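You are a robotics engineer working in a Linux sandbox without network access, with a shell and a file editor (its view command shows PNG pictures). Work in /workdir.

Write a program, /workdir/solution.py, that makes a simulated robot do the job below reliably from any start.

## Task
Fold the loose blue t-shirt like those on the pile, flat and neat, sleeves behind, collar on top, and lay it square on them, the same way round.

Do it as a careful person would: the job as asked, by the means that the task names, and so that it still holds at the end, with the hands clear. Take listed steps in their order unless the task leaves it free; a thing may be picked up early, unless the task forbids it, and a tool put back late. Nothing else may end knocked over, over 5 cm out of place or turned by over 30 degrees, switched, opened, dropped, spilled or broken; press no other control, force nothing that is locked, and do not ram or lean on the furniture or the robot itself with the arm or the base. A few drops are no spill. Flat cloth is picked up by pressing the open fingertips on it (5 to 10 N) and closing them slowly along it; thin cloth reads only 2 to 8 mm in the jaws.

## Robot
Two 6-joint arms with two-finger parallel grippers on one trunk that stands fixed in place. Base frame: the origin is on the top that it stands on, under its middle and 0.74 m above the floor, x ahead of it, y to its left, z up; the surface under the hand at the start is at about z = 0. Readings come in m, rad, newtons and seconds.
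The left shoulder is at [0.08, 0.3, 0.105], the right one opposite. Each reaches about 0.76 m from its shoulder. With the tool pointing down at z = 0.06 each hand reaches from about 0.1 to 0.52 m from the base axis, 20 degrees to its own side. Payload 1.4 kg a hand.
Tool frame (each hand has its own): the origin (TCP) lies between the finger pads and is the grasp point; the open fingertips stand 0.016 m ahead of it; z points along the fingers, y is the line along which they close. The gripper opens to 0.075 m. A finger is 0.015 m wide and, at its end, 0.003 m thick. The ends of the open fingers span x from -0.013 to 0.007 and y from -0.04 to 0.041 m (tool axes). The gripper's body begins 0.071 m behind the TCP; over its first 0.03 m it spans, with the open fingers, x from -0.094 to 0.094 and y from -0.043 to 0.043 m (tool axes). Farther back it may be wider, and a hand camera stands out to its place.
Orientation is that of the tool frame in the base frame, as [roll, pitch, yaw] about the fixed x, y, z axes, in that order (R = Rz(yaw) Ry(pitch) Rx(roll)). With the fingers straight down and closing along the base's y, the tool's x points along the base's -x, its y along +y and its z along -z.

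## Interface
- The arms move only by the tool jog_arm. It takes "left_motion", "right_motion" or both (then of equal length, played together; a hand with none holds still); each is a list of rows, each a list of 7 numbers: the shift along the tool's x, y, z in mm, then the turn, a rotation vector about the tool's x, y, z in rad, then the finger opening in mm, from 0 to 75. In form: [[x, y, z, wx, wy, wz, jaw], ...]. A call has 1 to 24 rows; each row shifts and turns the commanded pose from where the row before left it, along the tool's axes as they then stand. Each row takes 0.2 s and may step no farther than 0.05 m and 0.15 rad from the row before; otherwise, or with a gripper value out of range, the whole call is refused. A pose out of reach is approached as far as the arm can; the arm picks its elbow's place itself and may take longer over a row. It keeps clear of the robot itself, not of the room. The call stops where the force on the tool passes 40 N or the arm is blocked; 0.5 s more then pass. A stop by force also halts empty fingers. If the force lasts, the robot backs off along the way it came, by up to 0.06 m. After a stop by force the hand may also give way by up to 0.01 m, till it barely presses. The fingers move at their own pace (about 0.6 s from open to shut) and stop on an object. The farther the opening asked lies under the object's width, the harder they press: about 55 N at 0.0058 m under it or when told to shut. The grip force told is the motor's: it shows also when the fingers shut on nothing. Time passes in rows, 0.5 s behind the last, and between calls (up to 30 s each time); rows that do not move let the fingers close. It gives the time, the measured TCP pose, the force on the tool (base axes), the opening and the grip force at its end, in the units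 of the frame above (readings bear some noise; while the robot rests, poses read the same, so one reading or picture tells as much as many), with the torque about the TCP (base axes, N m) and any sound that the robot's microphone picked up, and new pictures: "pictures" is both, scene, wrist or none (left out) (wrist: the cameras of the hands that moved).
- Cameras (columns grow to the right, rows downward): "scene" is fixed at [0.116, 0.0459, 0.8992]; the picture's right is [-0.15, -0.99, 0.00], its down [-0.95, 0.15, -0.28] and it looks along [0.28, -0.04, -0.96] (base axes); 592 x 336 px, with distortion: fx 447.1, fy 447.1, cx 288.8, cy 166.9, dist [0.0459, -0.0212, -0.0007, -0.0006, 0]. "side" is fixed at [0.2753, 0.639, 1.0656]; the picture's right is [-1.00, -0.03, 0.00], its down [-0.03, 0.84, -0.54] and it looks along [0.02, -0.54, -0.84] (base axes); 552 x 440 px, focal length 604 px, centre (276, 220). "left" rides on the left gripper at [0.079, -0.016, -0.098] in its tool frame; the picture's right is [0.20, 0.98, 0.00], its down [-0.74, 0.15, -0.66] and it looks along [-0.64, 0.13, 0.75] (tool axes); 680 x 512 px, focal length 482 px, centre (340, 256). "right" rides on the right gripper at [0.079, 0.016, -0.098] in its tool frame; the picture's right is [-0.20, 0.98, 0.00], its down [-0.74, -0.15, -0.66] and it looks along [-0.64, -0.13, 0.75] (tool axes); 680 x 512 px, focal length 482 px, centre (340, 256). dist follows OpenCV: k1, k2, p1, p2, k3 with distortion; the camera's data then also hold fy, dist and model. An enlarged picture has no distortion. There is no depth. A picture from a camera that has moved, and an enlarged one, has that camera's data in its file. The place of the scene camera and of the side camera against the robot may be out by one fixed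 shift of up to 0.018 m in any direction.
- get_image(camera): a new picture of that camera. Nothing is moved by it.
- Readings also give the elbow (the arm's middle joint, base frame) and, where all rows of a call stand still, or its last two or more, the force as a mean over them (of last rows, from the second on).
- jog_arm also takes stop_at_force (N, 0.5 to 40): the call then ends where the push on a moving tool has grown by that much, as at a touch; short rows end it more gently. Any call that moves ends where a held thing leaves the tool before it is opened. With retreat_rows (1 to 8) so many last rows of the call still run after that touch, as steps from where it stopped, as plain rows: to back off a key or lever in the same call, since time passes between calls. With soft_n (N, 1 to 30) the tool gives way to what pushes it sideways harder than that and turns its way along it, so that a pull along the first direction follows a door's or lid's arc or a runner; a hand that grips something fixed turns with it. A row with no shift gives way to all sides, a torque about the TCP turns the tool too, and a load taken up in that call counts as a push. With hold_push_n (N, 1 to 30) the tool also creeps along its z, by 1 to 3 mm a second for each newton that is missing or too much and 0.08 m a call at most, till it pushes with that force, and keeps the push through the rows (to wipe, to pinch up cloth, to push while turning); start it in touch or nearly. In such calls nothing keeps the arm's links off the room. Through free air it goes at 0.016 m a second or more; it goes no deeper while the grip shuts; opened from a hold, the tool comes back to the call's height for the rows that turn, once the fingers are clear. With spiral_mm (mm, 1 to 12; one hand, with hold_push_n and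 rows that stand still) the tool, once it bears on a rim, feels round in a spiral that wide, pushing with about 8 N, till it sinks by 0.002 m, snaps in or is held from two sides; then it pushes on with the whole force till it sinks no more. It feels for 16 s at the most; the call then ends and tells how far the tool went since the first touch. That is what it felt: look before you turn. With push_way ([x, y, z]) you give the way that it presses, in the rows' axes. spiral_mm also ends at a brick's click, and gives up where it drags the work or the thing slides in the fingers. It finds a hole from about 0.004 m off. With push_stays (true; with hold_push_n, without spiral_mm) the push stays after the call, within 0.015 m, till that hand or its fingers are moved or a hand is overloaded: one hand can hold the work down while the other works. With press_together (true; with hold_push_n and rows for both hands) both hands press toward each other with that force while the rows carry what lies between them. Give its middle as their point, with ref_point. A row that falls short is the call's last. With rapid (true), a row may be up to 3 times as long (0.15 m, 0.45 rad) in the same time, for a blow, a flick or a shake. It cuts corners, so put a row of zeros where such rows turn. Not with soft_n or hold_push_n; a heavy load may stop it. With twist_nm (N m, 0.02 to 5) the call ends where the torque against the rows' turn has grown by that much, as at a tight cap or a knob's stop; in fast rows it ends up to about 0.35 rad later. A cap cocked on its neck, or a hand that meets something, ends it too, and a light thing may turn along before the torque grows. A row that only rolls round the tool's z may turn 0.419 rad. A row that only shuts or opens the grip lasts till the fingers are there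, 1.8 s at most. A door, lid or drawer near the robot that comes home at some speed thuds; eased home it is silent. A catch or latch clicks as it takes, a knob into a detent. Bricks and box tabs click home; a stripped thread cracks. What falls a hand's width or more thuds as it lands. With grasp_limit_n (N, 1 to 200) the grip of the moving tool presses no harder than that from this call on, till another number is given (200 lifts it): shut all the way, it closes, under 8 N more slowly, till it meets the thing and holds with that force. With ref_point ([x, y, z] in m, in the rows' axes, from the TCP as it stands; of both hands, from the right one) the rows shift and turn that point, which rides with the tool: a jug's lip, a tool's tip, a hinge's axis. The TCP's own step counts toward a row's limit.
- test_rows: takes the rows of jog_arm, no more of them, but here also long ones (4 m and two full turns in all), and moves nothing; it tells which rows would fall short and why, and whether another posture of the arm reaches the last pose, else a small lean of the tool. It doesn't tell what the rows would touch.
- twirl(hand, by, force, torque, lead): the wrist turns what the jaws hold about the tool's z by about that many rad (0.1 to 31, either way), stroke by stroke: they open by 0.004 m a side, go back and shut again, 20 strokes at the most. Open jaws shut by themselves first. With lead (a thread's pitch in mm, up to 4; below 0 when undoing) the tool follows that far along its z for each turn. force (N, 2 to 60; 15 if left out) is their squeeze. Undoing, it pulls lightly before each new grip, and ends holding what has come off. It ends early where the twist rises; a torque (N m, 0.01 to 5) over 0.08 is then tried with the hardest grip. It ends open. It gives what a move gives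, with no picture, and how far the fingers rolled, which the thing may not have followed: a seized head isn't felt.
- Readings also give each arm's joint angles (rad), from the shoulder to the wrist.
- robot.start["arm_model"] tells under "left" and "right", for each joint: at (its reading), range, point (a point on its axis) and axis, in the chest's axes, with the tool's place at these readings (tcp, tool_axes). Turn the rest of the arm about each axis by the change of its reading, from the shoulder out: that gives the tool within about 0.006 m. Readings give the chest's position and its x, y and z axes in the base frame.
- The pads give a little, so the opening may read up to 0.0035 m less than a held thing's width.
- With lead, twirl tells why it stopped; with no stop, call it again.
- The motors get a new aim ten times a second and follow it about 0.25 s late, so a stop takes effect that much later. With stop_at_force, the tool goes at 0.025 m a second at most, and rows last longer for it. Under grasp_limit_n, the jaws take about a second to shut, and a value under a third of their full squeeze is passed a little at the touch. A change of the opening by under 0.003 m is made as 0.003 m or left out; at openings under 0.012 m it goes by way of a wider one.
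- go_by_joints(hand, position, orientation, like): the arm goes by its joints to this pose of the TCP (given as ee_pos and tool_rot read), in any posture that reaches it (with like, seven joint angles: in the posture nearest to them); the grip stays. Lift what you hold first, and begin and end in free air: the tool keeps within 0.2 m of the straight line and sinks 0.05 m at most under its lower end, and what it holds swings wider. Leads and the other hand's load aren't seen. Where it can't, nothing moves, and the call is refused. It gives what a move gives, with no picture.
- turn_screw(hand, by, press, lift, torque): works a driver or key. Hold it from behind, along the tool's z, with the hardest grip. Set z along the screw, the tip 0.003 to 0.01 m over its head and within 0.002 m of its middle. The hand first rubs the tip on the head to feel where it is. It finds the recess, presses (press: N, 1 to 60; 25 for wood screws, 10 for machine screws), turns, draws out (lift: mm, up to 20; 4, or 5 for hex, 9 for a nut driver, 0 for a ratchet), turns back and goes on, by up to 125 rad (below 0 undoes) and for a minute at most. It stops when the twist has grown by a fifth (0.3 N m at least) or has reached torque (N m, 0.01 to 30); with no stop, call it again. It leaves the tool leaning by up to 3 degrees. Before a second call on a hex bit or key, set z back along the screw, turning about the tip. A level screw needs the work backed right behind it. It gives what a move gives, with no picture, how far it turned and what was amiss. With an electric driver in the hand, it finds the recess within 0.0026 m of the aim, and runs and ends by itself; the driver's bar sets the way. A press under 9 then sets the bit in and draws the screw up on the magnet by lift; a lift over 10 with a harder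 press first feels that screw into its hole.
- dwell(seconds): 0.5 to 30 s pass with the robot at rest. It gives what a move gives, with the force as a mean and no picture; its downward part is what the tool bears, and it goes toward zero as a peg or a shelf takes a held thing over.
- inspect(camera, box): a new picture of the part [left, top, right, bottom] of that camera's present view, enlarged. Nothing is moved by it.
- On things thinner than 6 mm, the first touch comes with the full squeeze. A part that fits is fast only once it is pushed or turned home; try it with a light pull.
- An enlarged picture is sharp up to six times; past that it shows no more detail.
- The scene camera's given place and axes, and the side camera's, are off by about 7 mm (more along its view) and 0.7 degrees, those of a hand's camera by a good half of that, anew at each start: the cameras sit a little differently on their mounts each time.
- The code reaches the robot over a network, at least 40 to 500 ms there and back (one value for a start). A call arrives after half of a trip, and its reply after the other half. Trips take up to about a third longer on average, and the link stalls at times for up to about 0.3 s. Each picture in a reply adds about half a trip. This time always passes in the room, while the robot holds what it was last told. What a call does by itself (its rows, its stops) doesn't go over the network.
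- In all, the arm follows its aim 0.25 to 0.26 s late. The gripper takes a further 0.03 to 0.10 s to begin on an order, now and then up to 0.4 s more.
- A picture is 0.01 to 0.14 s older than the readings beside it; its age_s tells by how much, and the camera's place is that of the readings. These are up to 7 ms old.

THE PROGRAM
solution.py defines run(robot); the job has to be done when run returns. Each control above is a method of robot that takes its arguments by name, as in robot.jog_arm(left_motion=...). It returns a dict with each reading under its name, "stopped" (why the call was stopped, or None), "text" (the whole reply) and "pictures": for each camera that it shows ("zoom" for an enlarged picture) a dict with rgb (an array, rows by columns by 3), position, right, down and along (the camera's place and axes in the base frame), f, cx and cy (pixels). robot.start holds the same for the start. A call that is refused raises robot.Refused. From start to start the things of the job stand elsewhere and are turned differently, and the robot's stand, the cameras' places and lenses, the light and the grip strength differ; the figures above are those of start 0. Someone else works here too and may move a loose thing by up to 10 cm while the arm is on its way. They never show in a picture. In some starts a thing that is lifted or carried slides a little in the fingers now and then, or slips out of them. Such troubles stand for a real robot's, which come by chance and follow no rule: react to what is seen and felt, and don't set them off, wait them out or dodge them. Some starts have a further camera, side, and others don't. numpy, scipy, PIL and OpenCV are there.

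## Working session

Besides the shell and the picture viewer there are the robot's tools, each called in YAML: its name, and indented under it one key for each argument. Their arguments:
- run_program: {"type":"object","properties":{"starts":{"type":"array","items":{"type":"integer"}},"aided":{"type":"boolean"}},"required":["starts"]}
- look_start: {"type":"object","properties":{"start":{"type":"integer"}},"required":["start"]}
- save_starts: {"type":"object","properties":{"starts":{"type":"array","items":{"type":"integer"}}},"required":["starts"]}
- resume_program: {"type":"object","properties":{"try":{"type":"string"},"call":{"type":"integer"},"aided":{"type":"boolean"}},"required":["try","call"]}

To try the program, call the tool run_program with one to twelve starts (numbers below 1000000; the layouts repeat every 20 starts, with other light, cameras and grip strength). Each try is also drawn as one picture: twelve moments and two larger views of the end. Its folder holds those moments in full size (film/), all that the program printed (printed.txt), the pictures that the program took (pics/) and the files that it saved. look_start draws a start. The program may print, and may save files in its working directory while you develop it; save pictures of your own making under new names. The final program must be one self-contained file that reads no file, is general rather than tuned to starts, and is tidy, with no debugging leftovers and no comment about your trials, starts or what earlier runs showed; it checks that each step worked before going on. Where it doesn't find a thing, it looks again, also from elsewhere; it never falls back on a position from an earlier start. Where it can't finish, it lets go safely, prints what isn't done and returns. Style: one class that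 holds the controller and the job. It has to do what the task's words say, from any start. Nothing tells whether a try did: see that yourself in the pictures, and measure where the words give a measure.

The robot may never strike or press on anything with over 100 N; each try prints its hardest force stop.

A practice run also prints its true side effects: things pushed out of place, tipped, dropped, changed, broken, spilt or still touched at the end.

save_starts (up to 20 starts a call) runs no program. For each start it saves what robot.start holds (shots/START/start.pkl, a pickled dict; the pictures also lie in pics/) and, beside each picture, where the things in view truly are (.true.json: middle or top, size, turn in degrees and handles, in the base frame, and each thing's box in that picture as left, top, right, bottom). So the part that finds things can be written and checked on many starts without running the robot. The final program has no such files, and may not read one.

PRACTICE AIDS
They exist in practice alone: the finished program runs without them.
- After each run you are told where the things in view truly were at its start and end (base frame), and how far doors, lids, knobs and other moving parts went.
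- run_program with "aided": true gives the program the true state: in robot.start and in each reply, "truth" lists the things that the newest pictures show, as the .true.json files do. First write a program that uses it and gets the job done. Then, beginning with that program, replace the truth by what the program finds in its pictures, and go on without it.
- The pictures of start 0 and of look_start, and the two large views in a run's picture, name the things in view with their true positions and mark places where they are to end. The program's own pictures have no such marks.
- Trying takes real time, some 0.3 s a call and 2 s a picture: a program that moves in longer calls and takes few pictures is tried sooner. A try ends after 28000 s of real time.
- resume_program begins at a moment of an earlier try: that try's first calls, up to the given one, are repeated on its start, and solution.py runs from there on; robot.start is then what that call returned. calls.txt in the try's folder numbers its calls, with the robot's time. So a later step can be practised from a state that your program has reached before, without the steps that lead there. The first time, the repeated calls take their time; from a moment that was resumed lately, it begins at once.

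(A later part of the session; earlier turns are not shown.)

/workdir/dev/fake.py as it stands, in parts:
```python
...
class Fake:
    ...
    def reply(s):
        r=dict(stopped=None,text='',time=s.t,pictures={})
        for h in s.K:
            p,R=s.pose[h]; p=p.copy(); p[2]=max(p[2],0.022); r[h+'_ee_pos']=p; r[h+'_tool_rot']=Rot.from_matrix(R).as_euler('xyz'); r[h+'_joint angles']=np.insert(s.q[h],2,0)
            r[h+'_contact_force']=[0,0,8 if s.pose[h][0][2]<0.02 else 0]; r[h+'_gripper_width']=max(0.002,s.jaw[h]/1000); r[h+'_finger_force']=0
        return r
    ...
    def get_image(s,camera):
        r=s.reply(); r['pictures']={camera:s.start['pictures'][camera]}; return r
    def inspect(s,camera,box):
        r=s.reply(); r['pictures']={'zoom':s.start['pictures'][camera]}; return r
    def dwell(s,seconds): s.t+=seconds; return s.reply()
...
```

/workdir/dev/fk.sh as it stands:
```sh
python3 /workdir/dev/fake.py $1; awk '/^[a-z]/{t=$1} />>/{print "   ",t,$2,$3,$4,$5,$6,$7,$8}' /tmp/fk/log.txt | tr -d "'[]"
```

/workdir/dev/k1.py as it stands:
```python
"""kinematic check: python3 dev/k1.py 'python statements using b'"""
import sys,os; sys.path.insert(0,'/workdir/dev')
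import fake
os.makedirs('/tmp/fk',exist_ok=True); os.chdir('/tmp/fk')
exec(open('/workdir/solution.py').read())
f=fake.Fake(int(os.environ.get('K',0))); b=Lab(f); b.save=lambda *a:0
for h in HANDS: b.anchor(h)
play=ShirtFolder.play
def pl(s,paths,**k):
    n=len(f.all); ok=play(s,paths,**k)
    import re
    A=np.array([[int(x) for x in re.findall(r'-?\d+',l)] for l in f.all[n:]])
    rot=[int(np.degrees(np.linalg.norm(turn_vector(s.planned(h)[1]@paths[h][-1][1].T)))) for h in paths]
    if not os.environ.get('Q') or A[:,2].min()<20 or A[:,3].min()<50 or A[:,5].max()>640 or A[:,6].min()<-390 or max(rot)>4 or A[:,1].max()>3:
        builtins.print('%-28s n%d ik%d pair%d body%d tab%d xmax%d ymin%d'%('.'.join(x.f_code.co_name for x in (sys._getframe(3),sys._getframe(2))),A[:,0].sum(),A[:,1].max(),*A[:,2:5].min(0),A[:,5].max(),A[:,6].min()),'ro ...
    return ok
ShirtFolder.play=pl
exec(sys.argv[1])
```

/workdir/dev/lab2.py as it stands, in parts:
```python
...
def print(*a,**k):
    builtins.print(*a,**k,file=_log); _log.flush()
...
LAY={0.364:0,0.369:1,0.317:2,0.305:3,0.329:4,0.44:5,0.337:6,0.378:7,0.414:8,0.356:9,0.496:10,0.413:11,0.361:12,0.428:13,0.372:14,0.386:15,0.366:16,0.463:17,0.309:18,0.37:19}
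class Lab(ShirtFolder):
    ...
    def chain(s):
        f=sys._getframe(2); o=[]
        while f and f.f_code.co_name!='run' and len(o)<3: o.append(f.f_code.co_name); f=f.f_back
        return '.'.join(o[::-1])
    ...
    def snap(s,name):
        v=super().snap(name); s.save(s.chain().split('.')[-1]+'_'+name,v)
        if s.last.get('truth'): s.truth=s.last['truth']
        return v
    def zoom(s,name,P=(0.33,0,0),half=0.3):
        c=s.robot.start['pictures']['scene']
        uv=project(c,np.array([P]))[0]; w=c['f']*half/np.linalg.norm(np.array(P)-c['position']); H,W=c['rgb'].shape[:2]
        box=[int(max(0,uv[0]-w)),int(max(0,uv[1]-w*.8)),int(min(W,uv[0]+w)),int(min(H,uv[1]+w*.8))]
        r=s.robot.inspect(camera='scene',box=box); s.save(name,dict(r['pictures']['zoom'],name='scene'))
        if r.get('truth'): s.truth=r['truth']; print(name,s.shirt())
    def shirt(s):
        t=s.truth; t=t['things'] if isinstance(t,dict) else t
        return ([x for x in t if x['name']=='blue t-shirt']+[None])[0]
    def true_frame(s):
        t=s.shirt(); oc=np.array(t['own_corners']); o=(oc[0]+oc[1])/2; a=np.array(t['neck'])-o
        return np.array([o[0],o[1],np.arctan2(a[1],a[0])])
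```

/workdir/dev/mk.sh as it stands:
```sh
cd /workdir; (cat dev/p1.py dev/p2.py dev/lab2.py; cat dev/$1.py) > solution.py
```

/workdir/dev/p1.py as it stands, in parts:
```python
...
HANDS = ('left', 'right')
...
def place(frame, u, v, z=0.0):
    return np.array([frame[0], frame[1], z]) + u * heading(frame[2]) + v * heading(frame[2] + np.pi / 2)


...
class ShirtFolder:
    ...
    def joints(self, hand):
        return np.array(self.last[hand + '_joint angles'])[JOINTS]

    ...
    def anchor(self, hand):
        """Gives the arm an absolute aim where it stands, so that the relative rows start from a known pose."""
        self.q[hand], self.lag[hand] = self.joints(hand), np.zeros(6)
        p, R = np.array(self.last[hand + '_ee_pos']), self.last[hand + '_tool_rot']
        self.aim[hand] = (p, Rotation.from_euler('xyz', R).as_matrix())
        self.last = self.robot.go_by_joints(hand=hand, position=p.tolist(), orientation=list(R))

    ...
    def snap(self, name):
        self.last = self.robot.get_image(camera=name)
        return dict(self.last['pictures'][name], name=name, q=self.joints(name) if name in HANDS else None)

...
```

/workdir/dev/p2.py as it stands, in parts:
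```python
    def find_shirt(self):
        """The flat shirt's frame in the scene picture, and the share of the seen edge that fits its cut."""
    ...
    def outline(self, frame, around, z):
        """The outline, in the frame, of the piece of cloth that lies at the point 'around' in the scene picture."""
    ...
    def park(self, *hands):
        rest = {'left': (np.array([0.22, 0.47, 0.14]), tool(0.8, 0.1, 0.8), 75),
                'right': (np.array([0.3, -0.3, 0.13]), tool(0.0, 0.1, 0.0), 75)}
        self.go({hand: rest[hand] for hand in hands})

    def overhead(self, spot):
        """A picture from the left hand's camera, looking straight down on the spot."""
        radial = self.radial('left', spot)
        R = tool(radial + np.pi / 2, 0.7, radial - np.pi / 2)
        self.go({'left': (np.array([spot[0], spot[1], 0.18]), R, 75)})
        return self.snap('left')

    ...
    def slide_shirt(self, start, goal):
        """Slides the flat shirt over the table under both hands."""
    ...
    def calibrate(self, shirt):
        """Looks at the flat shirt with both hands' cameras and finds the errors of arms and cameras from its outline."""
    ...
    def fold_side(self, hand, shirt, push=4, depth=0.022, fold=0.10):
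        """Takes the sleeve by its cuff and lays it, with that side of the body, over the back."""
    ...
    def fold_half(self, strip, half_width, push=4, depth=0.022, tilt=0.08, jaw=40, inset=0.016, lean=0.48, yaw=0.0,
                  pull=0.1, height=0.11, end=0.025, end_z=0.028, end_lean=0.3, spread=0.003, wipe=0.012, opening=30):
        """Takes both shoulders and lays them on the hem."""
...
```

View /workdir/tmp/a.png

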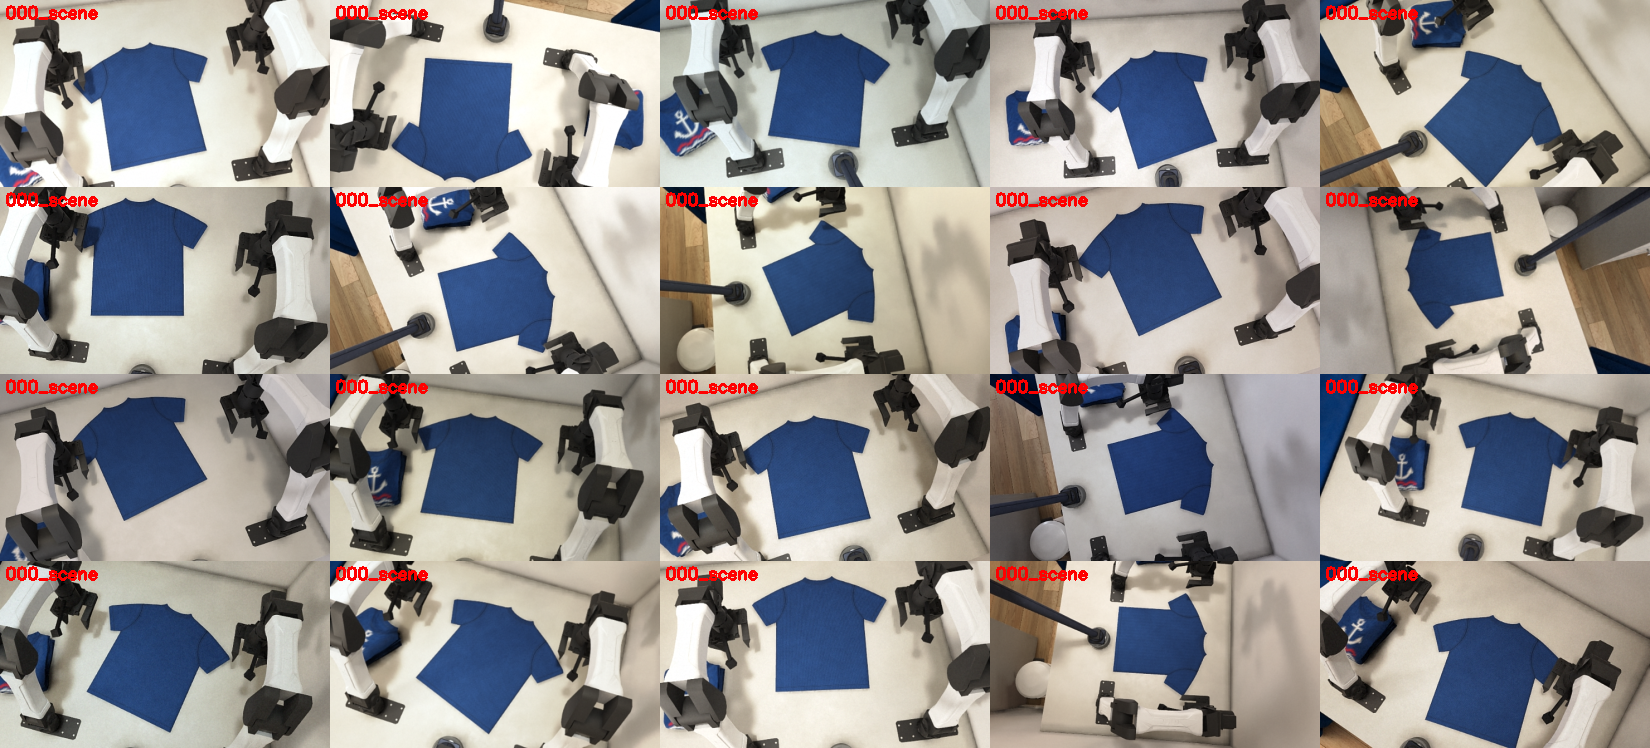

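```bash
cd /workdir; cat > dev/e17.py <<'EOF'
def run(robot):
    b=Lab(robot); k=LAY[b.shirt()['centre'][0]]
    H={0:dict(),1:dict(height=0.06),2:dict(height=0.17),3:dict(end_lean=0.0),5:dict(depth=0.016,jaw=34),7:dict(depth=0.03,jaw=48),8:dict(wipe=0.025),9:dict(yaw=0.5),
       10:dict(end_z=0.04),12:dict(opening=16,wipe=0.025),13:dict(spread=0.012),17:dict(push=7)}[k]
    H={**dict(pull=0.11,end_lean=0.2),**H}; print(H)
    for h in HANDS: b.anchor(h)
    b.park('right'); b.overhead(np.array([0.27,0.45]))
    S,score,share=b.find_shirt(); print(S,score,share,b.true_frame())
    B=np.array([0.075,0.02,0.0])
    b.slide_shirt(S,B); b.park(*HANDS)
    S,score,share=b.find_shirt(); print(S,score,share,b.true_frame())
    S,q=b.calibrate(S); print('cal',S,q,b.errors)
    for h in HANDS: b.fold_side(h,S)
    b.zoom('sides'); c=b.outline(S,place(S,0.2,0),0.006)
    m=c[abs(c[:,0]-0.4)<0.01,1]; top=np.sort(c[:,0])[-3]; print('strip',m.max(),m.min(),top,c[:,0].min())
    S2=S.copy(); S2[:2]=place(S,top-0.449,(m.max()+m.min())/2)[:2]
    b.wrist=('pinch.press','fold_half.pinch','fold_half','let_go')
    b.fold_half(S2,(m.max()-m.min())/2,**H); b.wrist=(); b.zoom('half',half=0.2)
    b.overhead(place(S2,0.23,0.03)); b.overhead(np.array([0.27,0.45]))
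EOF
sh dev/mk.sh e17
```

```text
(no output)
```

run_program:
  starts: [0,1,2,3,5,7,8,9,10,12,13,17]
  aided: true

```text
start 0: the program crashed; ended at 9 s after 5 calls; force stops 0; side effects: none; picture: runs/020_start0/film.png
truly, at the start (base frame, m): blue t-shirt middle [0.364, 0.051, 0.002], its own corners (two of the hem, then the upper outer ends) [[0.141, -0.126, 0.002], [0.125, 0.207, 0.002], [0.467, 0.309, 0.003], [0.491, -0.195, 0.003]], the middle of its top edge [0.567, 0.061, 0.002], 100% lying open; folded blue t-shirt middle [0.236, 0.496, 0.031], turned -62.0 degrees; folded blue t-shirt middle [0.239, 0.484, 0.01], turned -64.0 degrees
truly, at the end (base frame, m): blue t-shirt middle [0.364, 0.051, 0.002], its own corners (two of the hem, then the upper outer ends) [[0.141, -0.126, 0.002], [0.125, 0.207, 0.002], [0.467, 0.309, 0.003], [0.491, -0.195, 0.003]], the middle of its top edge [0.567, 0.061, 0.002], 100% lying open; folded blue t-shirt middle [0.236, 0.496, 0.031], turned -62.0 degrees; folded blue t-shirt middle [0.239, 0.484, 0.01], turned -64.0 degrees
Traceback (most recent call last):
  File "solution.py", line 614, in run
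    b.park('right'); b.overhead(np.array([0.27,0.45]))
                     ~~~~~~~~~~^^^^^^^^^^^^^^^^^^^^^^^
  File "solution.py", line 401, in overhead
    return self.snap('left')
           ~~~~~~~~~^^^^^^^^
  File "solution.py", line 593, in snap
    v=super().snap(name); s.save(s.chain().split('.')[-1]+'_'+name,v)
  File "solution.py", line 310, in snap
    return dict(self.last['pictures'][name], name=name, q=self.joints(name) if name in HANDS else None)
                                                          ~~~~~~~~~~~^^^^^^
  File "solution.py", line 225, in joints
    return np.array(self.last[hand + '_joint angles'])[JOINTS]
                    ~~~~~~~~~^^^^^^^^^^^^^^^^^^^^^^^^
KeyError: 'left_joint angles'

start 1: the program crashed; ended at 8 s after 5 calls; force stops 0; side effects: none; picture: runs/020_start1/film.png
truly, at the start (base frame, m): blue t-shirt middle [0.369, -0.043, 0.002], its own corners (two of the hem, then the upper outer ends) [[0.165, -0.242, 0.002], [0.115, 0.087, 0.002], [0.445, 0.224, 0.003], [0.52, -0.275, 0.003]], the middle of its top edge [0.57, -0.013, 0.002], 100% lying open; folded blue t-shirt middle [0.235, 0.492, 0.031], turned -84.0 degrees; folded blue t-shirt middle [0.237, 0.488, 0.01], turned -87.0 degrees
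truly, at the end (base frame, m): blue t-shirt middle [0.369, -0.043, 0.002], its own corners (two of the hem, then the upper outer ends) [[0.165, -0.242, 0.002], [0.115, 0.087, 0.002], [0.445, 0.224, 0.003], [0.52, -0.275, 0.003]], the middle of its top edge [0.57, -0.013, 0.002], 100% lying open; folded blue t-shirt middle [0.235, 0.492, 0.031], turned -84.0 degrees; folded blue t-shirt middle [0.237, 0.488, 0.01], turned -87.0 degrees
Traceback (most recent call last):
  File "solution.py", line 614, in run
    b.park('right'); b.overhead(np.array([0.27,0.45]))
                     ~~~~~~~~~~^^^^^^^^^^^^^^^^^^^^^^^
  File "solution.py", line 401, in overhead
    return self.snap('left')
           ~~~~~~~~~^^^^^^^^
  File "solution.py", line 593, in snap
    v=super().snap(name); s.save(s.chain().split('.')[-1]+'_'+name,v)
  File "solution.py", line 310, in snap
    return dict(self.last['pictures'][name], name=name, q=self.joints(name) if name in HANDS else None)
                                                          ~~~~~~~~~~~^^^^^^
  File "solution.py", line 225, in joints
    return np.array(self.last[hand + '_joint angles'])[JOINTS]
                    ~~~~~~~~~^^^^^^^^^^^^^^^^^^^^^^^^
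KeyError: 'left_joint angles'

start 2: the program crashed; ended at 7 s after 5 calls; force stops 0; side effects: none; picture: runs/020_start2/film.png
truly, at the start (base frame, m): blue t-shirt middle [0.317, 0.018, 0.002], its own corners (two of the hem, then the upper outer ends) [[0.046, -0.072, 0.002], [0.145, 0.246, 0.002], [0.502, 0.225, 0.003], [0.351, -0.257, 0.003]], the middle of its top edge [0.51, -0.042, 0.002], 100% lying open; folded blue t-shirt middle [0.255, 0.529, 0.031], turned -62.0 degrees; folded blue t-shirt middle [0.257, 0.517, 0.01], turned -65.0 degrees
truly, at the end (base frame, m): blue t-shirt middle [0.317, 0.018, 0.002], its own corners (two of the hem, then the upper outer ends) [[0.046, -0.072, 0.002], [0.145, 0.246, 0.002], [0.502, 0.225, 0.003], [0.351, -0.257, 0.003]], the middle of its top edge [0.51, -0.042, 0.002], 100% lying open; folded blue t-shirt middle [0.255, 0.529, 0.031], turned -62.0 degrees; folded blue t-shirt middle [0.257, 0.517, 0.01], turned -65.0 degrees
Traceback (most recent call last):
  File "solution.py", line 614, in run
    b.park('right'); b.overhead(np.array([0.27,0.45]))
                     ~~~~~~~~~~^^^^^^^^^^^^^^^^^^^^^^^
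  File "solution.py", line 401, in overhead
    return self.snap('left')
           ~~~~~~~~~^^^^^^^^
  File "solution.py", line 593, in snap
    v=super().snap(name); s.save(s.chain().split('.')[-1]+'_'+name,v)
  File "solution.py", line 310, in snap
    return dict(self.last['pictures'][name], name=name, q=self.joints(name) if name in HANDS else None)
                                                          ~~~~~~~~~~~^^^^^^
  File "solution.py", line 225, in joints
    return np.array(self.last[hand + '_joint angles'])[JOINTS]
                    ~~~~~~~~~^^^^^^^^^^^^^^^^^^^^^^^^
KeyError: 'left_joint angles'

start 3: the program crashed; ended at 9 s after 5 calls; force stops 0; side effects: none; picture: runs/020_start3/film.png
truly, at the start (base frame, m): blue t-shirt middle [0.305, 0.012, 0.002], its own corners (two of the hem, then the upper outer ends) [[0.124, -0.209, 0.002], [0.038, 0.112, 0.002], [0.35, 0.285, 0.003], [0.481, -0.202, 0.003]], the middle of its top edge [0.501, 0.064, 0.002], 100% lying open; folded blue t-shirt middle [0.277, 0.518, 0.031], turned -85.0 degrees; folded blue t-shirt middle [0.279, 0.513, 0.01], turned -87.0 degrees
truly, at the end (base frame, m): blue t-shirt middle [0.305, 0.012, 0.002], its own corners (two of the hem, then the upper outer ends) [[0.124, -0.209, 0.002], [0.038, 0.112, 0.002], [0.35, 0.285, 0.003], [0.481, -0.202, 0.003]], the middle of its top edge [0.501, 0.064, 0.002], 100% lying open; folded blue t-shirt middle [0.277, 0.518, 0.031], turned -85.0 degrees; folded blue t-shirt middle [0.279, 0.513, 0.01], turned -87.0 degrees
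Traceback (most recent call last):
  File "solution.py", line 614, in run
    b.park('right'); b.overhead(np.array([0.27,0.45]))
                     ~~~~~~~~~~^^^^^^^^^^^^^^^^^^^^^^^
  File "solution.py", line 401, in overhead
    return self.snap('left')
           ~~~~~~~~~^^^^^^^^
  File "solution.py", line 593, in snap
    v=super().snap(name); s.save(s.chain().split('.')[-1]+'_'+name,v)
  File "solution.py", line 310, in snap
    return dict(self.last['pictures'][name], name=name, q=self.joints(name) if name in HANDS else None)
                                                          ~~~~~~~~~~~^^^^^^
  File "solution.py", line 225, in joints
    return np.array(self.last[hand + '_joint angles'])[JOINTS]
                    ~~~~~~~~~^^^^^^^^^^^^^^^^^^^^^^^^
KeyError: 'left_joint angles'

start 5: the program crashed; ended at 8 s after 5 calls; force stops 0; side effects: none; picture: runs/020_start5/film.png
truly, at the start (base frame, m): blue t-shirt middle [0.44, 0.081, 0.002], its own corners (two of the hem, then the upper outer ends) [[0.233, -0.115, 0.002], [0.188, 0.215, 0.002], [0.52, 0.346, 0.003], [0.588, -0.154, 0.003]], the middle of its top edge [0.641, 0.108, 0.002], 100% lying open; folded blue t-shirt middle [0.241, 0.469, 0.031], turned -74.0 degrees; folded blue t-shirt middle [0.243, 0.466, 0.01], turned -77.0 degrees
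truly, at the end (base frame, m): blue t-shirt middle [0.44, 0.081, 0.002], its own corners (two of the hem, then the upper outer ends) [[0.233, -0.115, 0.002], [0.188, 0.215, 0.002], [0.52, 0.346, 0.003], [0.588, -0.154, 0.003]], the middle of its top edge [0.641, 0.108, 0.002], 100% lying open; folded blue t-shirt middle [0.241, 0.469, 0.031], turned -74.0 degrees; folded blue t-shirt middle [0.243, 0.466, 0.01], turned -77.0 degrees
Traceback (most recent call last):
  File "solution.py", line 614, in run
    b.park('right'); b.overhead(np.array([0.27,0.45]))
                     ~~~~~~~~~~^^^^^^^^^^^^^^^^^^^^^^^
  File "solution.py", line 401, in overhead
    return self.snap('left')
           ~~~~~~~~~^^^^^^^^
  File "solution.py", line 593, in snap
    v=super().snap(name); s.save(s.chain().split('.')[-1]+'_'+name,v)
  File "solution.py", line 310, in snap
    return dict(self.last['pictures'][name], name=name, q=self.joints(name) if name in HANDS else None)
                                                          ~~~~~~~~~~~^^^^^^
  File "solution.py", line 225, in joints
    return np.array(self.last[hand + '_joint angles'])[JOINTS]
                    ~~~~~~~~~^^^^^^^^^^^^^^^^^^^^^^^^
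KeyError: 'left_joint angles'

start 7: the program crashed; ended at 8 s after 5 calls; force stops 0; side effects: none; picture: runs/020_start7/film.png
truly, at the start (base frame, m): blue t-shirt middle [0.378, 0.01, 0.002], its own corners (two of the hem, then the upper outer ends) [[0.202, -0.215, 0.002], [0.109, 0.105, 0.002], [0.418, 0.284, 0.003], [0.558, -0.201, 0.003]], the middle of its top edge [0.573, 0.066, 0.002], 100% lying open; folded blue t-shirt middle [0.24, 0.534, 0.031], turned -61.0 degrees; folded blue t-shirt middle [0.242, 0.523, 0.01], turned -64.0 degrees
truly, at the end (base frame, m): blue t-shirt middle [0.378, 0.01, 0.002], its own corners (two of the hem, then the upper outer ends) [[0.202, -0.215, 0.002], [0.109, 0.105, 0.002], [0.418, 0.284, 0.003], [0.558, -0.201, 0.003]], the middle of its top edge [0.573, 0.066, 0.002], 100% lying open; folded blue t-shirt middle [0.24, 0.534, 0.031], turned -61.0 degrees; folded blue t-shirt middle [0.242, 0.523, 0.01], turned -64.0 degrees
Traceback (most recent call last):
  File "solution.py", line 614, in run
    b.park('right'); b.overhead(np.array([0.27,0.45]))
                     ~~~~~~~~~~^^^^^^^^^^^^^^^^^^^^^^^
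  File "solution.py", line 401, in overhead
    return self.snap('left')
           ~~~~~~~~~^^^^^^^^
  File "solution.py", line 593, in snap
    v=super().snap(name); s.save(s.chain().split('.')[-1]+'_'+name,v)
  File "solution.py", line 310, in snap
    return dict(self.last['pictures'][name], name=name, q=self.joints(name) if name in HANDS else None)
                                                          ~~~~~~~~~~~^^^^^^
  File "solution.py", line 225, in joints
    return np.array(self.last[hand + '_joint angles'])[JOINTS]
                    ~~~~~~~~~^^^^^^^^^^^^^^^^^^^^^^^^
KeyError: 'left_joint angles'

start 8: the program crashed; ended at 8 s after 5 calls; force stops 0; side effects: none; picture: runs/020_start8/film.png
truly, at the start (base frame, m): blue t-shirt middle [0.414, 0.0, 0.002], its own corners (two of the hem, then the upper outer ends) [[0.208, -0.198, 0.002], [0.161, 0.132, 0.002], [0.492, 0.266, 0.003], [0.563, -0.234, 0.003]], the middle of its top edge [0.615, 0.028, 0.002], 100% lying open; folded blue t-shirt middle [0.241, 0.47, 0.031], turned -96.0 degrees; folded blue t-shirt middle [0.239, 0.457, 0.01], turned -99.0 degrees
truly, at the end (base frame, m): blue t-shirt middle [0.414, 0.0, 0.002], its own corners (two of the hem, then the upper outer ends) [[0.208, -0.198, 0.002], [0.161, 0.132, 0.002], [0.492, 0.266, 0.003], [0.563, -0.234, 0.003]], the middle of its top edge [0.615, 0.028, 0.002], 100% lying open; folded blue t-shirt middle [0.241, 0.47, 0.031], turned -96.0 degrees; folded blue t-shirt middle [0.239, 0.457, 0.01], turned -99.0 degrees
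Traceback (most recent call last):
  File "solution.py", line 614, in run
    b.park('right'); b.overhead(np.array([0.27,0.45]))
                     ~~~~~~~~~~^^^^^^^^^^^^^^^^^^^^^^^
  File "solution.py", line 401, in overhead
    return self.snap('left')
           ~~~~~~~~~^^^^^^^^
  File "solution.py", line 593, in snap
    v=super().snap(name); s.save(s.chain().split('.')[-1]+'_'+name,v)
  File "solution.py", line 310, in snap
    return dict(self.last['pictures'][name], name=name, q=self.joints(name) if name in HANDS else None)
                                                          ~~~~~~~~~~~^^^^^^
  File "solution.py", line 225, in joints
    return np.array(self.last[hand + '_joint angles'])[JOINTS]
                    ~~~~~~~~~^^^^^^^^^^^^^^^^^^^^^^^^
KeyError: 'left_joint angles'

start 9: the program crashed; ended at 8 s after 5 calls; force stops 0; side effects: none; picture: runs/020_start9/film.png
truly, at the start (base frame, m): blue t-shirt middle [0.356, -0.066, 0.002], its own corners (two of the hem, then the upper outer ends) [[0.113, -0.216, 0.002], [0.137, 0.116, 0.002], [0.488, 0.177, 0.003], [0.453, -0.326, 0.003]], the middle of its top edge [0.558, -0.081, 0.002], 100% lying open; folded blue t-shirt middle [0.313, 0.448, 0.031], turned -87.0 degrees; folded blue t-shirt middle [0.313, 0.441, 0.01], turned -90.0 degrees
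truly, at the end (base frame, m): blue t-shirt middle [0.356, -0.066, 0.002], its own corners (two of the hem, then the upper outer ends) [[0.113, -0.216, 0.002], [0.137, 0.116, 0.002], [0.488, 0.177, 0.003], [0.453, -0.326, 0.003]], the middle of its top edge [0.558, -0.081, 0.002], 100% lying open; folded blue t-shirt middle [0.313, 0.448, 0.031], turned -87.0 degrees; folded blue t-shirt middle [0.313, 0.441, 0.01], turned -90.0 degrees
Traceback (most recent call last):
  File "solution.py", line 614, in run
    b.park('right'); b.overhead(np.array([0.27,0.45]))
                     ~~~~~~~~~~^^^^^^^^^^^^^^^^^^^^^^^
  File "solution.py", line 401, in overhead
    return self.snap('left')
           ~~~~~~~~~^^^^^^^^
  File "solution.py", line 593, in snap
    v=super().snap(name); s.save(s.chain().split('.')[-1]+'_'+name,v)
  File "solution.py", line 310, in snap
    return dict(self.last['pictures'][name], name=name, q=self.joints(name) if name in HANDS else None)
                                                          ~~~~~~~~~~~^^^^^^
  File "solution.py", line 225, in joints
    return np.array(self.last[hand + '_joint angles'])[JOINTS]
                    ~~~~~~~~~^^^^^^^^^^^^^^^^^^^^^^^^
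KeyError: 'left_joint angles'

start 10: the program crashed; ended at 9 s after 5 calls; force stops 0; side effects: none; picture: runs/020_start10/film.png
truly, at the start (base frame, m): blue t-shirt middle [0.496, 0.056, 0.002], its own corners (two of the hem, then the upper outer ends) [[0.292, -0.144, 0.002], [0.242, 0.186, 0.002], [0.57, 0.321, 0.002], [0.648, -0.176, 0.003]], the middle of its top edge [0.697, 0.087, 0.002], 100% lying open; folded blue t-shirt middle [0.27, 0.468, 0.031], turned -122.0 degrees; folded blue t-shirt middle [0.263, 0.466, 0.01], turned -125.0 degrees
truly, at the end (base frame, m): blue t-shirt middle [0.496, 0.056, 0.002], its own corners (two of the hem, then the upper outer ends) [[0.292, -0.144, 0.002], [0.242, 0.186, 0.002], [0.57, 0.321, 0.002], [0.648, -0.176, 0.003]], the middle of its top edge [0.697, 0.087, 0.002], 100% lying open; folded blue t-shirt middle [0.27, 0.468, 0.031], turned -122.0 degrees; folded blue t-shirt middle [0.263, 0.466, 0.01], turned -125.0 degrees
Traceback (most recent call last):
  File "solution.py", line 614, in run
    b.park('right'); b.overhead(np.array([0.27,0.45]))
                     ~~~~~~~~~~^^^^^^^^^^^^^^^^^^^^^^^
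  File "solution.py", line 401, in overhead
    return self.snap('left')
           ~~~~~~~~~^^^^^^^^
  File "solution.py", line 593, in snap
    v=super().snap(name); s.save(s.chain().split('.')[-1]+'_'+name,v)
  File "solution.py", line 310, in snap
    return dict(self.last['pictures'][name], name=name, q=self.joints(name) if name in HANDS else None)
                                                          ~~~~~~~~~~~^^^^^^
  File "solution.py", line 225, in joints
    return np.array(self.last[hand + '_joint angles'])[JOINTS]
                    ~~~~~~~~~^^^^^^^^^^^^^^^^^^^^^^^^
KeyError: 'left_joint angles'

start 12: the program crashed; ended at 8 s after 5 calls; force stops 0; side effects: none; picture: runs/020_start12/film.png
truly, at the start (base frame, m): blue t-shirt middle [0.361, 0.033, 0.002], its own corners (two of the hem, then the upper outer ends) [[0.113, -0.108, 0.002], [0.148, 0.223, 0.002], [0.502, 0.272, 0.003], [0.449, -0.23, 0.003]], the middle of its top edge [0.563, 0.012, 0.002], 100% lying open; folded blue t-shirt middle [0.327, 0.524, 0.031], turned -60.0 degrees; folded blue t-shirt middle [0.329, 0.513, 0.01], turned -62.0 degrees
truly, at the end (base frame, m): blue t-shirt middle [0.361, 0.033, 0.002], its own corners (two of the hem, then the upper outer ends) [[0.113, -0.108, 0.002], [0.148, 0.223, 0.002], [0.502, 0.272, 0.003], [0.449, -0.23, 0.003]], the middle of its top edge [0.563, 0.012, 0.002], 100% lying open; folded blue t-shirt middle [0.327, 0.524, 0.031], turned -60.0 degrees; folded blue t-shirt middle [0.329, 0.513, 0.01], turned -62.0 degrees
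Traceback (most recent call last):
  File "solution.py", line 614, in run
    b.park('right'); b.overhead(np.array([0.27,0.45]))
                     ~~~~~~~~~~^^^^^^^^^^^^^^^^^^^^^^^
  File "solution.py", line 401, in overhead
    return self.snap('left')
           ~~~~~~~~~^^^^^^^^
  File "solution.py", line 593, in snap
    v=super().snap(name); s.save(s.chain().split('.')[-1]+'_'+name,v)
  File "solution.py", line 310, in snap
    return dict(self.last['pictures'][name], name=name, q=self.joints(name) if name in HANDS else None)
                                                          ~~~~~~~~~~~^^^^^^
  File "solution.py", line 225, in joints
    return np.array(self.last[hand + '_joint angles'])[JOINTS]
                    ~~~~~~~~~^^^^^^^^^^^^^^^^^^^^^^^^
KeyError: 'left_joint angles'

start 13: the program crashed; ended at 9 s after 5 calls; force stops 0; side effects: none; picture: runs/020_start13/film.png
truly, at the start (base frame, m): blue t-shirt middle [0.428, 0.038, 0.002], its own corners (two of the hem, then the upper outer ends) [[0.202, -0.136, 0.002], [0.191, 0.197, 0.002], [0.535, 0.294, 0.003], [0.551, -0.21, 0.003]], the middle of its top edge [0.631, 0.045, 0.002], 100% lying open; folded blue t-shirt middle [0.224, 0.483, 0.031], turned -89.0 degrees; folded blue t-shirt middle [0.223, 0.474, 0.01], turned -92.0 degrees
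truly, at the end (base frame, m): blue t-shirt middle [0.428, 0.038, 0.002], its own corners (two of the hem, then the upper outer ends) [[0.202, -0.136, 0.002], [0.191, 0.197, 0.002], [0.535, 0.294, 0.003], [0.551, -0.21, 0.003]], the middle of its top edge [0.631, 0.045, 0.002], 100% lying open; folded blue t-shirt middle [0.224, 0.483, 0.031], turned -89.0 degrees; folded blue t-shirt middle [0.223, 0.474, 0.01], turned -92.0 degrees
Traceback (most recent call last):
  File "solution.py", line 614, in run
    b.park('right'); b.overhead(np.array([0.27,0.45]))
                     ~~~~~~~~~~^^^^^^^^^^^^^^^^^^^^^^^
  File "solution.py", line 401, in overhead
    return self.snap('left')
           ~~~~~~~~~^^^^^^^^
  File "solution.py", line 593, in snap
    v=super().snap(name); s.save(s.chain().split('.')[-1]+'_'+name,v)
  File "solution.py", line 310, in snap
    return dict(self.last['pictures'][name], name=name, q=self.joints(name) if name in HANDS else None)
                                                          ~~~~~~~~~~~^^^^^^
  File "solution.py", line 225, in joints
    return np.array(self.last[hand + '_joint angles'])[JOINTS]
                    ~~~~~~~~~^^^^^^^^^^^^^^^^^^^^^^^^
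KeyError: 'left_joint angles'

start 17: the program crashed; ended at 8 s after 5 calls; force stops 0; side effects: none; picture: runs/020_start17/film.png
truly, at the start (base frame, m): blue t-shirt middle [0.463, 0.008, 0.002], its own corners (two of the hem, then the upper outer ends) [[0.216, -0.135, 0.002], [0.249, 0.197, 0.002], [0.602, 0.248, 0.003], [0.553, -0.254, 0.003]], the middle of its top edge [0.665, -0.011, 0.002], 100% lying open; folded blue t-shirt middle [0.28, 0.474, 0.031], turned -92.0 degrees; folded blue t-shirt middle [0.279, 0.463, 0.01], turned -94.0 degrees
truly, at the end (base frame, m): blue t-shirt middle [0.463, 0.008, 0.002], its own corners (two of the hem, then the upper outer ends) [[0.216, -0.135, 0.002], [0.249, 0.197, 0.002], [0.602, 0.248, 0.003], [0.553, -0.254, 0.003]], the middle of its top edge [0.665, -0.011, 0.002], 100% lying open; folded blue t-shirt middle [0.28, 0.474, 0.031], turned -92.0 degrees; folded blue t-shirt middle [0.279, 0.463, 0.01], turned -94.0 degrees
Traceback (most recent call last):
  File "solution.py", line 614, in run
    b.park('right'); b.overhead(np.array([0.27,0.45]))
                     ~~~~~~~~~~^^^^^^^^^^^^^^^^^^^^^^^
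  File "solution.py", line 401, in overhead
    return self.snap('left')
           ~~~~~~~~~^^^^^^^^
  File "solution.py", line 593, in snap
    v=super().snap(name); s.save(s.chain().split('.')[-1]+'_'+name,v)
  File "solution.py", line 310, in snap
    return dict(self.last['pictures'][name], name=name, q=self.joints(name) if name in HANDS else None)
                                                          ~~~~~~~~~~~^^^^^^
  File "solution.py", line 225, in joints
    return np.array(self.last[hand + '_joint angles'])[JOINTS]
                    ~~~~~~~~~^^^^^^^^^^^^^^^^^^^^^^^^
KeyError: 'left_joint angles'
```

```bash
cd /workdir; python3 - <<'EOF'
s=open('dev/p1.py').read()
s=s.replace("""        self.last = self.robot.get_image(camera=name)
        return dict(self.last['pictures'][name], name=name, q=self.joints(name) if name in HANDS else None)""","""        picture = self.robot.get_image(camera=name)['pictures'][name]
        return dict(picture, name=name, q=self.joints(name) if name in HANDS else None)""")
open('dev/p1.py','w').write(s)
s=open('dev/lab2.py').read()
s=s.replace("""        if s.last.get('truth'): s.truth=s.last['truth']
        return v""","""        return v""")
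s=s.replace("f.f_code.co_name!='run'","f.f_code.co_name not in('run','trial')")
s+='''
def run(robot):
    try: trial(robot)
    except Exception:
        import traceback; print(traceback.format_exc()); builtins.print('EXC')
'''
open('dev/lab2.py','w').write(s)
s=open('dev/e17.py').read().replace('def run(','def trial(').replace("S,score,share=b.find_shirt(); print(S,score,share,b.true_frame())\n    S,q","b.zoom('flat'); S,score,share=b.find_shirt(); print(S,score,share,b.true_frame())\n    S,q")
open('dev/e17.py','w').write(s)
s=open('dev/fake.py').read()
s=s.replace("r=s.reply(); r['pictures']={camera:s.start['pictures'][camera]}; return r","return dict(pictures={camera:s.start['pictures'][camera]})").replace("r=s.reply(); r['pictures']={'zoom':s.start['pictures'][camera]}; return r","return dict(pictures={'zoom':s.start['pictures'][camera]})")
open('dev/fake.py','w').write(s)
EOF
sh dev/mk.sh e17; rm -rf runs/020_*/film; Q=1 python3 dev/k1.py "trial(f)"; grep -A12 Traceback /tmp/fk/log.txt
```

```text
trial.fold_side              n17 ik0 pair259 body129 tab82 xmax595 ymin-55 rot [5]
fold_side.let_go             n9 ik0 pair232 body139 tab90 xmax595 ymin-71 rot [9]
trial.fold_side              n17 ik0 pair315 body144 tab77 xmax613 ymin-345 rot [19]
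fold_side.let_go             n9 ik0 pair297 body177 tab77 xmax549 ymin-345 rot [9]
hover.go                     n21 ik0 pair207 body86 tab78 xmax666 ymin-345 rot [0, 0]
pinch.press                  n5 ik0 pair204 body175 tab22 xmax679 ymin-345 rot [0, 8]
fold_half.pinch              n9 ik0 pair206 body177 tab24 xmax675 ymin-345 rot [0, 3]
trial.fold_half              n29 ik0 pair204 body76 tab37 xmax688 ymin-387 rot [0, 0]
fold_half.let_go             n7 ik0 pair236 body59 tab43 xmax334 ymin-398 rot [0, 0]
```

run_program:
  starts: [0,1,2,3,5,7,8,9,10,12,13,17]
  aided: true

```text
start 0: the program ran to its end; ended at 133 s after 55 calls; force stops 0; side effects: none; picture: runs/021_start0/film.png
truly, at the start (base frame, m): blue t-shirt middle [0.364, 0.051, 0.002], its own corners (two of the hem, then the upper outer ends) [[0.141, -0.126, 0.002], [0.125, 0.207, 0.002], [0.467, 0.309, 0.003], [0.491, -0.195, 0.003]], the middle of its top edge [0.567, 0.061, 0.002], 100% lying open; folded blue t-shirt middle [0.236, 0.496, 0.031], turned -62.0 degrees; folded blue t-shirt middle [0.239, 0.484, 0.01], turned -64.0 degrees
truly, at the end (base frame, m): blue t-shirt middle [0.43, 0.033, 0.008], its own corners (two of the hem, then the upper outer ends) [[0.199, -0.039, 0.007], [0.213, 0.129, 0.006], [0.55, 0.004, 0.024], [0.553, 0.062, 0.014]], the middle of its top edge [0.626, 0.027, 0.002], 53% lying open; folded blue t-shirt middle [0.236, 0.496, 0.031], turned -62.0 degrees; folded blue t-shirt middle [0.239, 0.484, 0.01], turned -64.0 degrees

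start 1: the program ran to its end; ended at 114 s after 54 calls; force stops 0; side effects: none; picture: runs/021_start1/film.png
truly, at the start (base frame, m): blue t-shirt middle [0.369, -0.043, 0.002], its own corners (two of the hem, then the upper outer ends) [[0.165, -0.242, 0.002], [0.115, 0.087, 0.002], [0.445, 0.224, 0.003], [0.52, -0.275, 0.003]], the middle of its top edge [0.57, -0.013, 0.002], 100% lying open; folded blue t-shirt middle [0.235, 0.492, 0.031], turned -84.0 degrees; folded blue t-shirt middle [0.237, 0.488, 0.01], turned -87.0 degrees
truly, at the end (base frame, m): blue t-shirt middle [0.291, 0.013, 0.014], its own corners (two of the hem, then the upper outer ends) [[0.174, -0.013, 0.007], [0.211, 0.125, 0.009], [0.265, -0.03, 0.014], [0.316, 0.026, 0.005]], the middle of its top edge [0.191, 0.003, 0.02], 28% lying open; folded blue t-shirt middle [0.235, 0.492, 0.031], turned -84.0 degrees; folded blue t-shirt middle [0.237, 0.488, 0.01], turned -87.0 degrees

start 2: the program ran to its end; ended at 137 s after 67 calls; force stops 2, the hardest at 40 N; side effects: none; picture: runs/021_start2/film.png
truly, at the start (base frame, m): blue t-shirt middle [0.317, 0.018, 0.002], its own corners (two of the hem, then the upper outer ends) [[0.046, -0.072, 0.002], [0.145, 0.246, 0.002], [0.502, 0.225, 0.003], [0.351, -0.257, 0.003]], the middle of its top edge [0.51, -0.042, 0.002], 100% lying open; folded blue t-shirt middle [0.255, 0.529, 0.031], turned -62.0 degrees; folded blue t-shirt middle [0.257, 0.517, 0.01], turned -65.0 degrees
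truly, at the end (base frame, m): blue t-shirt middle [0.297, 0.011, 0.018], its own corners (two of the hem, then the upper outer ends) [[0.17, -0.042, 0.007], [0.203, 0.061, 0.012], [0.296, 0.003, 0.048], [0.276, 0.052, 0.015]], the middle of its top edge [0.225, 0.063, 0.029], 24% lying open; folded blue t-shirt middle [0.255, 0.529, 0.031], turned -62.0 degrees; folded blue t-shirt middle [0.257, 0.517, 0.01], turned -65.0 degrees

start 3: the program ran to its end; ended at 121 s after 54 calls; force stops 0; side effects: none; picture: runs/021_start3/film.png
truly, at the start (base frame, m): blue t-shirt middle [0.305, 0.012, 0.002], its own corners (two of the hem, then the upper outer ends) [[0.124, -0.209, 0.002], [0.038, 0.112, 0.002], [0.35, 0.285, 0.003], [0.481, -0.202, 0.003]], the middle of its top edge [0.501, 0.064, 0.002], 100% lying open; folded blue t-shirt middle [0.277, 0.518, 0.031], turned -85.0 degrees; folded blue t-shirt middle [0.279, 0.513, 0.01], turned -87.0 degrees
truly, at the end (base frame, m): blue t-shirt middle [0.307, 0.019, 0.016], its own corners (two of the hem, then the upper outer ends) [[0.206, -0.076, 0.007], [0.199, 0.079, 0.007], [0.292, -0.014, 0.013], [0.326, 0.034, 0.005]], the middle of its top edge [0.241, 0.062, 0.036], 26% lying open; folded blue t-shirt middle [0.277, 0.518, 0.031], turned -85.0 degrees; folded blue t-shirt middle [0.279, 0.513, 0.01], turned -87.0 degrees

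start 5: the program ran to its end; ended at 156 s after 73 calls; force stops 0; side effects: none; picture: runs/021_start5/film.png
truly, at the start (base frame, m): blue t-shirt middle [0.44, 0.081, 0.002], its own corners (two of the hem, then the upper outer ends) [[0.233, -0.115, 0.002], [0.188, 0.215, 0.002], [0.52, 0.346, 0.003], [0.588, -0.154, 0.003]], the middle of its top edge [0.641, 0.108, 0.002], 100% lying open; folded blue t-shirt middle [0.241, 0.469, 0.031], turned -74.0 degrees; folded blue t-shirt middle [0.243, 0.466, 0.01], turned -77.0 degrees
truly, at the end (base frame, m): blue t-shirt middle [0.334, -0.001, 0.005], its own corners (two of the hem, then the upper outer ends) [[0.108, -0.143, 0.002], [0.123, 0.061, 0.018], [0.473, -0.02, 0.011], [0.455, -0.207, 0.002]], the middle of its top edge [0.529, 0.05, 0.002], 74% lying open; folded blue t-shirt middle [0.241, 0.469, 0.031], turned -74.0 degrees; folded blue t-shirt middle [0.243, 0.466, 0.01], turned -77.0 degrees

start 7: the program ran to its end; ended at 123 s after 57 calls; force stops 1, the hardest at 40 N; side effects: none; picture: runs/021_start7/film.png
truly, at the start (base frame, m): blue t-shirt middle [0.378, 0.01, 0.002], its own corners (two of the hem, then the upper outer ends) [[0.202, -0.215, 0.002], [0.109, 0.105, 0.002], [0.418, 0.284, 0.003], [0.558, -0.201, 0.003]], the middle of its top edge [0.573, 0.066, 0.002], 100% lying open; folded blue t-shirt middle [0.24, 0.534, 0.031], turned -61.0 degrees; folded blue t-shirt middle [0.242, 0.523, 0.01], turned -64.0 degrees
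truly, at the end (base frame, m): blue t-shirt middle [0.29, -0.007, 0.013], its own corners (two of the hem, then the upper outer ends) [[0.231, -0.175, 0.002], [0.199, 0.061, 0.006], [0.235, -0.035, 0.009], [0.275, 0.031, 0.005]], the middle of its top edge [0.181, 0.011, 0.002], 31% lying open; folded blue t-shirt middle [0.24, 0.534, 0.031], turned -61.0 degrees; folded blue t-shirt middle [0.242, 0.523, 0.01], turned -64.0 degrees

start 8: the program ran to its end; ended at 142 s after 63 calls; force stops 0; side effects: none; picture: runs/021_start8/film.png
truly, at the start (base frame, m): blue t-shirt middle [0.414, 0.0, 0.002], its own corners (two of the hem, then the upper outer ends) [[0.208, -0.198, 0.002], [0.161, 0.132, 0.002], [0.492, 0.266, 0.003], [0.563, -0.234, 0.003]], the middle of its top edge [0.615, 0.028, 0.002], 100% lying open; folded blue t-shirt middle [0.241, 0.47, 0.031], turned -96.0 degrees; folded blue t-shirt middle [0.239, 0.457, 0.01], turned -99.0 degrees
truly, at the end (base frame, m): blue t-shirt middle [0.32, 0.044, 0.017], its own corners (two of the hem, then the upper outer ends) [[0.201, -0.024, 0.013], [0.186, 0.115, 0.006], [0.323, 0.01, 0.017], [0.329, 0.038, 0.005]], the middle of its top edge [0.312, 0.095, 0.027], 26% lying open; folded blue t-shirt middle [0.241, 0.47, 0.031], turned -96.0 degrees; folded blue t-shirt middle [0.239, 0.457, 0.01], turned -99.0 degrees

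start 9: the program ran to its end; ended at 137 s after 64 calls; force stops 0; side effects: none; picture: runs/021_start9/film.png
truly, at the start (base frame, m): blue t-shirt middle [0.356, -0.066, 0.002], its own corners (two of the hem, then the upper outer ends) [[0.113, -0.216, 0.002], [0.137, 0.116, 0.002], [0.488, 0.177, 0.003], [0.453, -0.326, 0.003]], the middle of its top edge [0.558, -0.081, 0.002], 100% lying open; folded blue t-shirt middle [0.313, 0.448, 0.031], turned -87.0 degrees; folded blue t-shirt middle [0.313, 0.441, 0.01], turned -90.0 degrees
truly, at the end (base frame, m): blue t-shirt middle [0.332, 0.013, 0.007], its own corners (two of the hem, then the upper outer ends) [[0.108, -0.052, 0.007], [0.115, 0.094, 0.008], [0.45, -0.033, 0.016], [0.445, 0.064, 0.019]], the middle of its top edge [0.528, 0.009, 0.002], 50% lying open; folded blue t-shirt middle [0.313, 0.448, 0.031], turned -87.0 degrees; folded blue t-shirt middle [0.313, 0.441, 0.01], turned -90.0 degrees

start 10: the program ran to its end; ended at 136 s after 54 calls; force stops 0; side effects: none; picture: runs/021_start10/film.png
truly, at the start (base frame, m): blue t-shirt middle [0.496, 0.056, 0.002], its own corners (two of the hem, then the upper outer ends) [[0.292, -0.144, 0.002], [0.242, 0.186, 0.002], [0.57, 0.321, 0.002], [0.648, -0.176, 0.003]], the middle of its top edge [0.697, 0.087, 0.002], 100% lying open; folded blue t-shirt middle [0.27, 0.468, 0.031], turned -122.0 degrees; folded blue t-shirt middle [0.263, 0.466, 0.01], turned -125.0 degrees
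truly, at the end (base frame, m): blue t-shirt middle [0.297, 0.009, 0.015], its own corners (two of the hem, then the upper outer ends) [[0.209, -0.067, 0.006], [0.209, 0.082, 0.006], [0.263, -0.003, 0.016], [0.279, -0.005, 0.005]], the middle of its top edge [0.189, 0.006, 0.005], 27% lying open; folded blue t-shirt middle [0.27, 0.468, 0.031], turned -122.0 degrees; folded blue t-shirt middle [0.263, 0.466, 0.01], turned -125.0 degrees

start 12: the program ran to its end; ended at 130 s after 58 calls; force stops 0; side effects: none; picture: runs/021_start12/film.png
truly, at the start (base frame, m): blue t-shirt middle [0.361, 0.033, 0.002], its own corners (two of the hem, then the upper outer ends) [[0.113, -0.108, 0.002], [0.148, 0.223, 0.002], [0.502, 0.272, 0.003], [0.449, -0.23, 0.003]], the middle of its top edge [0.563, 0.012, 0.002], 100% lying open; folded blue t-shirt middle [0.327, 0.524, 0.031], turned -60.0 degrees; folded blue t-shirt middle [0.329, 0.513, 0.01], turned -62.0 degrees
truly, at the end (base frame, m): blue t-shirt middle [0.319, 0.009, 0.016], its own corners (two of the hem, then the upper outer ends) [[0.19, -0.07, 0.006], [0.199, 0.074, 0.006], [0.328, -0.004, 0.009], [0.361, 0.045, 0.01]], the middle of its top edge [0.269, 0.045, 0.029], 28% lying open; folded blue t-shirt middle [0.327, 0.524, 0.031], turned -60.0 degrees; folded blue t-shirt middle [0.329, 0.513, 0.01], turned -62.0 degrees

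start 13: the program ran to its end; ended at 150 s after 62 calls; force stops 0; side effects: none; picture: runs/021_start13/film.png
truly, at the start (base frame, m): blue t-shirt middle [0.428, 0.038, 0.002], its own corners (two of the hem, then the upper outer ends) [[0.202, -0.136, 0.002], [0.191, 0.197, 0.002], [0.535, 0.294, 0.003], [0.551, -0.21, 0.003]], the middle of its top edge [0.631, 0.045, 0.002], 100% lying open; folded blue t-shirt middle [0.224, 0.483, 0.031], turned -89.0 degrees; folded blue t-shirt middle [0.223, 0.474, 0.01], turned -92.0 degrees
truly, at the end (base frame, m): blue t-shirt middle [0.308, 0.03, 0.016], its own corners (two of the hem, then the upper outer ends) [[0.215, -0.044, 0.005], [0.205, 0.093, 0.008], [0.3, 0.01, 0.015], [0.347, 0.033, 0.006]], the middle of its top edge [0.203, 0.038, 0.012], 25% lying open; folded blue t-shirt middle [0.224, 0.483, 0.031], turned -89.0 degrees; folded blue t-shirt middle [0.223, 0.474, 0.01], turned -92.0 degrees

start 17: the program ran to its end; ended at 134 s after 64 calls; force stops 0; side effects: none; picture: runs/021_start17/film.png
truly, at the start (base frame, m): blue t-shirt middle [0.463, 0.008, 0.002], its own corners (two of the hem, then the upper outer ends) [[0.216, -0.135, 0.002], [0.249, 0.197, 0.002], [0.602, 0.248, 0.003], [0.553, -0.254, 0.003]], the middle of its top edge [0.665, -0.011, 0.002], 100% lying open; folded blue t-shirt middle [0.28, 0.474, 0.031], turned -92.0 degrees; folded blue t-shirt middle [0.279, 0.463, 0.01], turned -94.0 degrees
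truly, at the end (base frame, m): blue t-shirt middle [0.33, 0.041, 0.011], its own corners (two of the hem, then the upper outer ends) [[0.182, -0.089, 0.002], [0.215, 0.146, 0.006], [0.323, 0.022, 0.005], [0.503, -0.017, 0.01]], the middle of its top edge [0.274, 0.095, 0.027], 43% lying open; folded blue t-shirt middle [0.28, 0.474, 0.031], turned -92.0 degrees; folded blue t-shirt middle [0.279, 0.463, 0.01], turned -94.0 degrees
```

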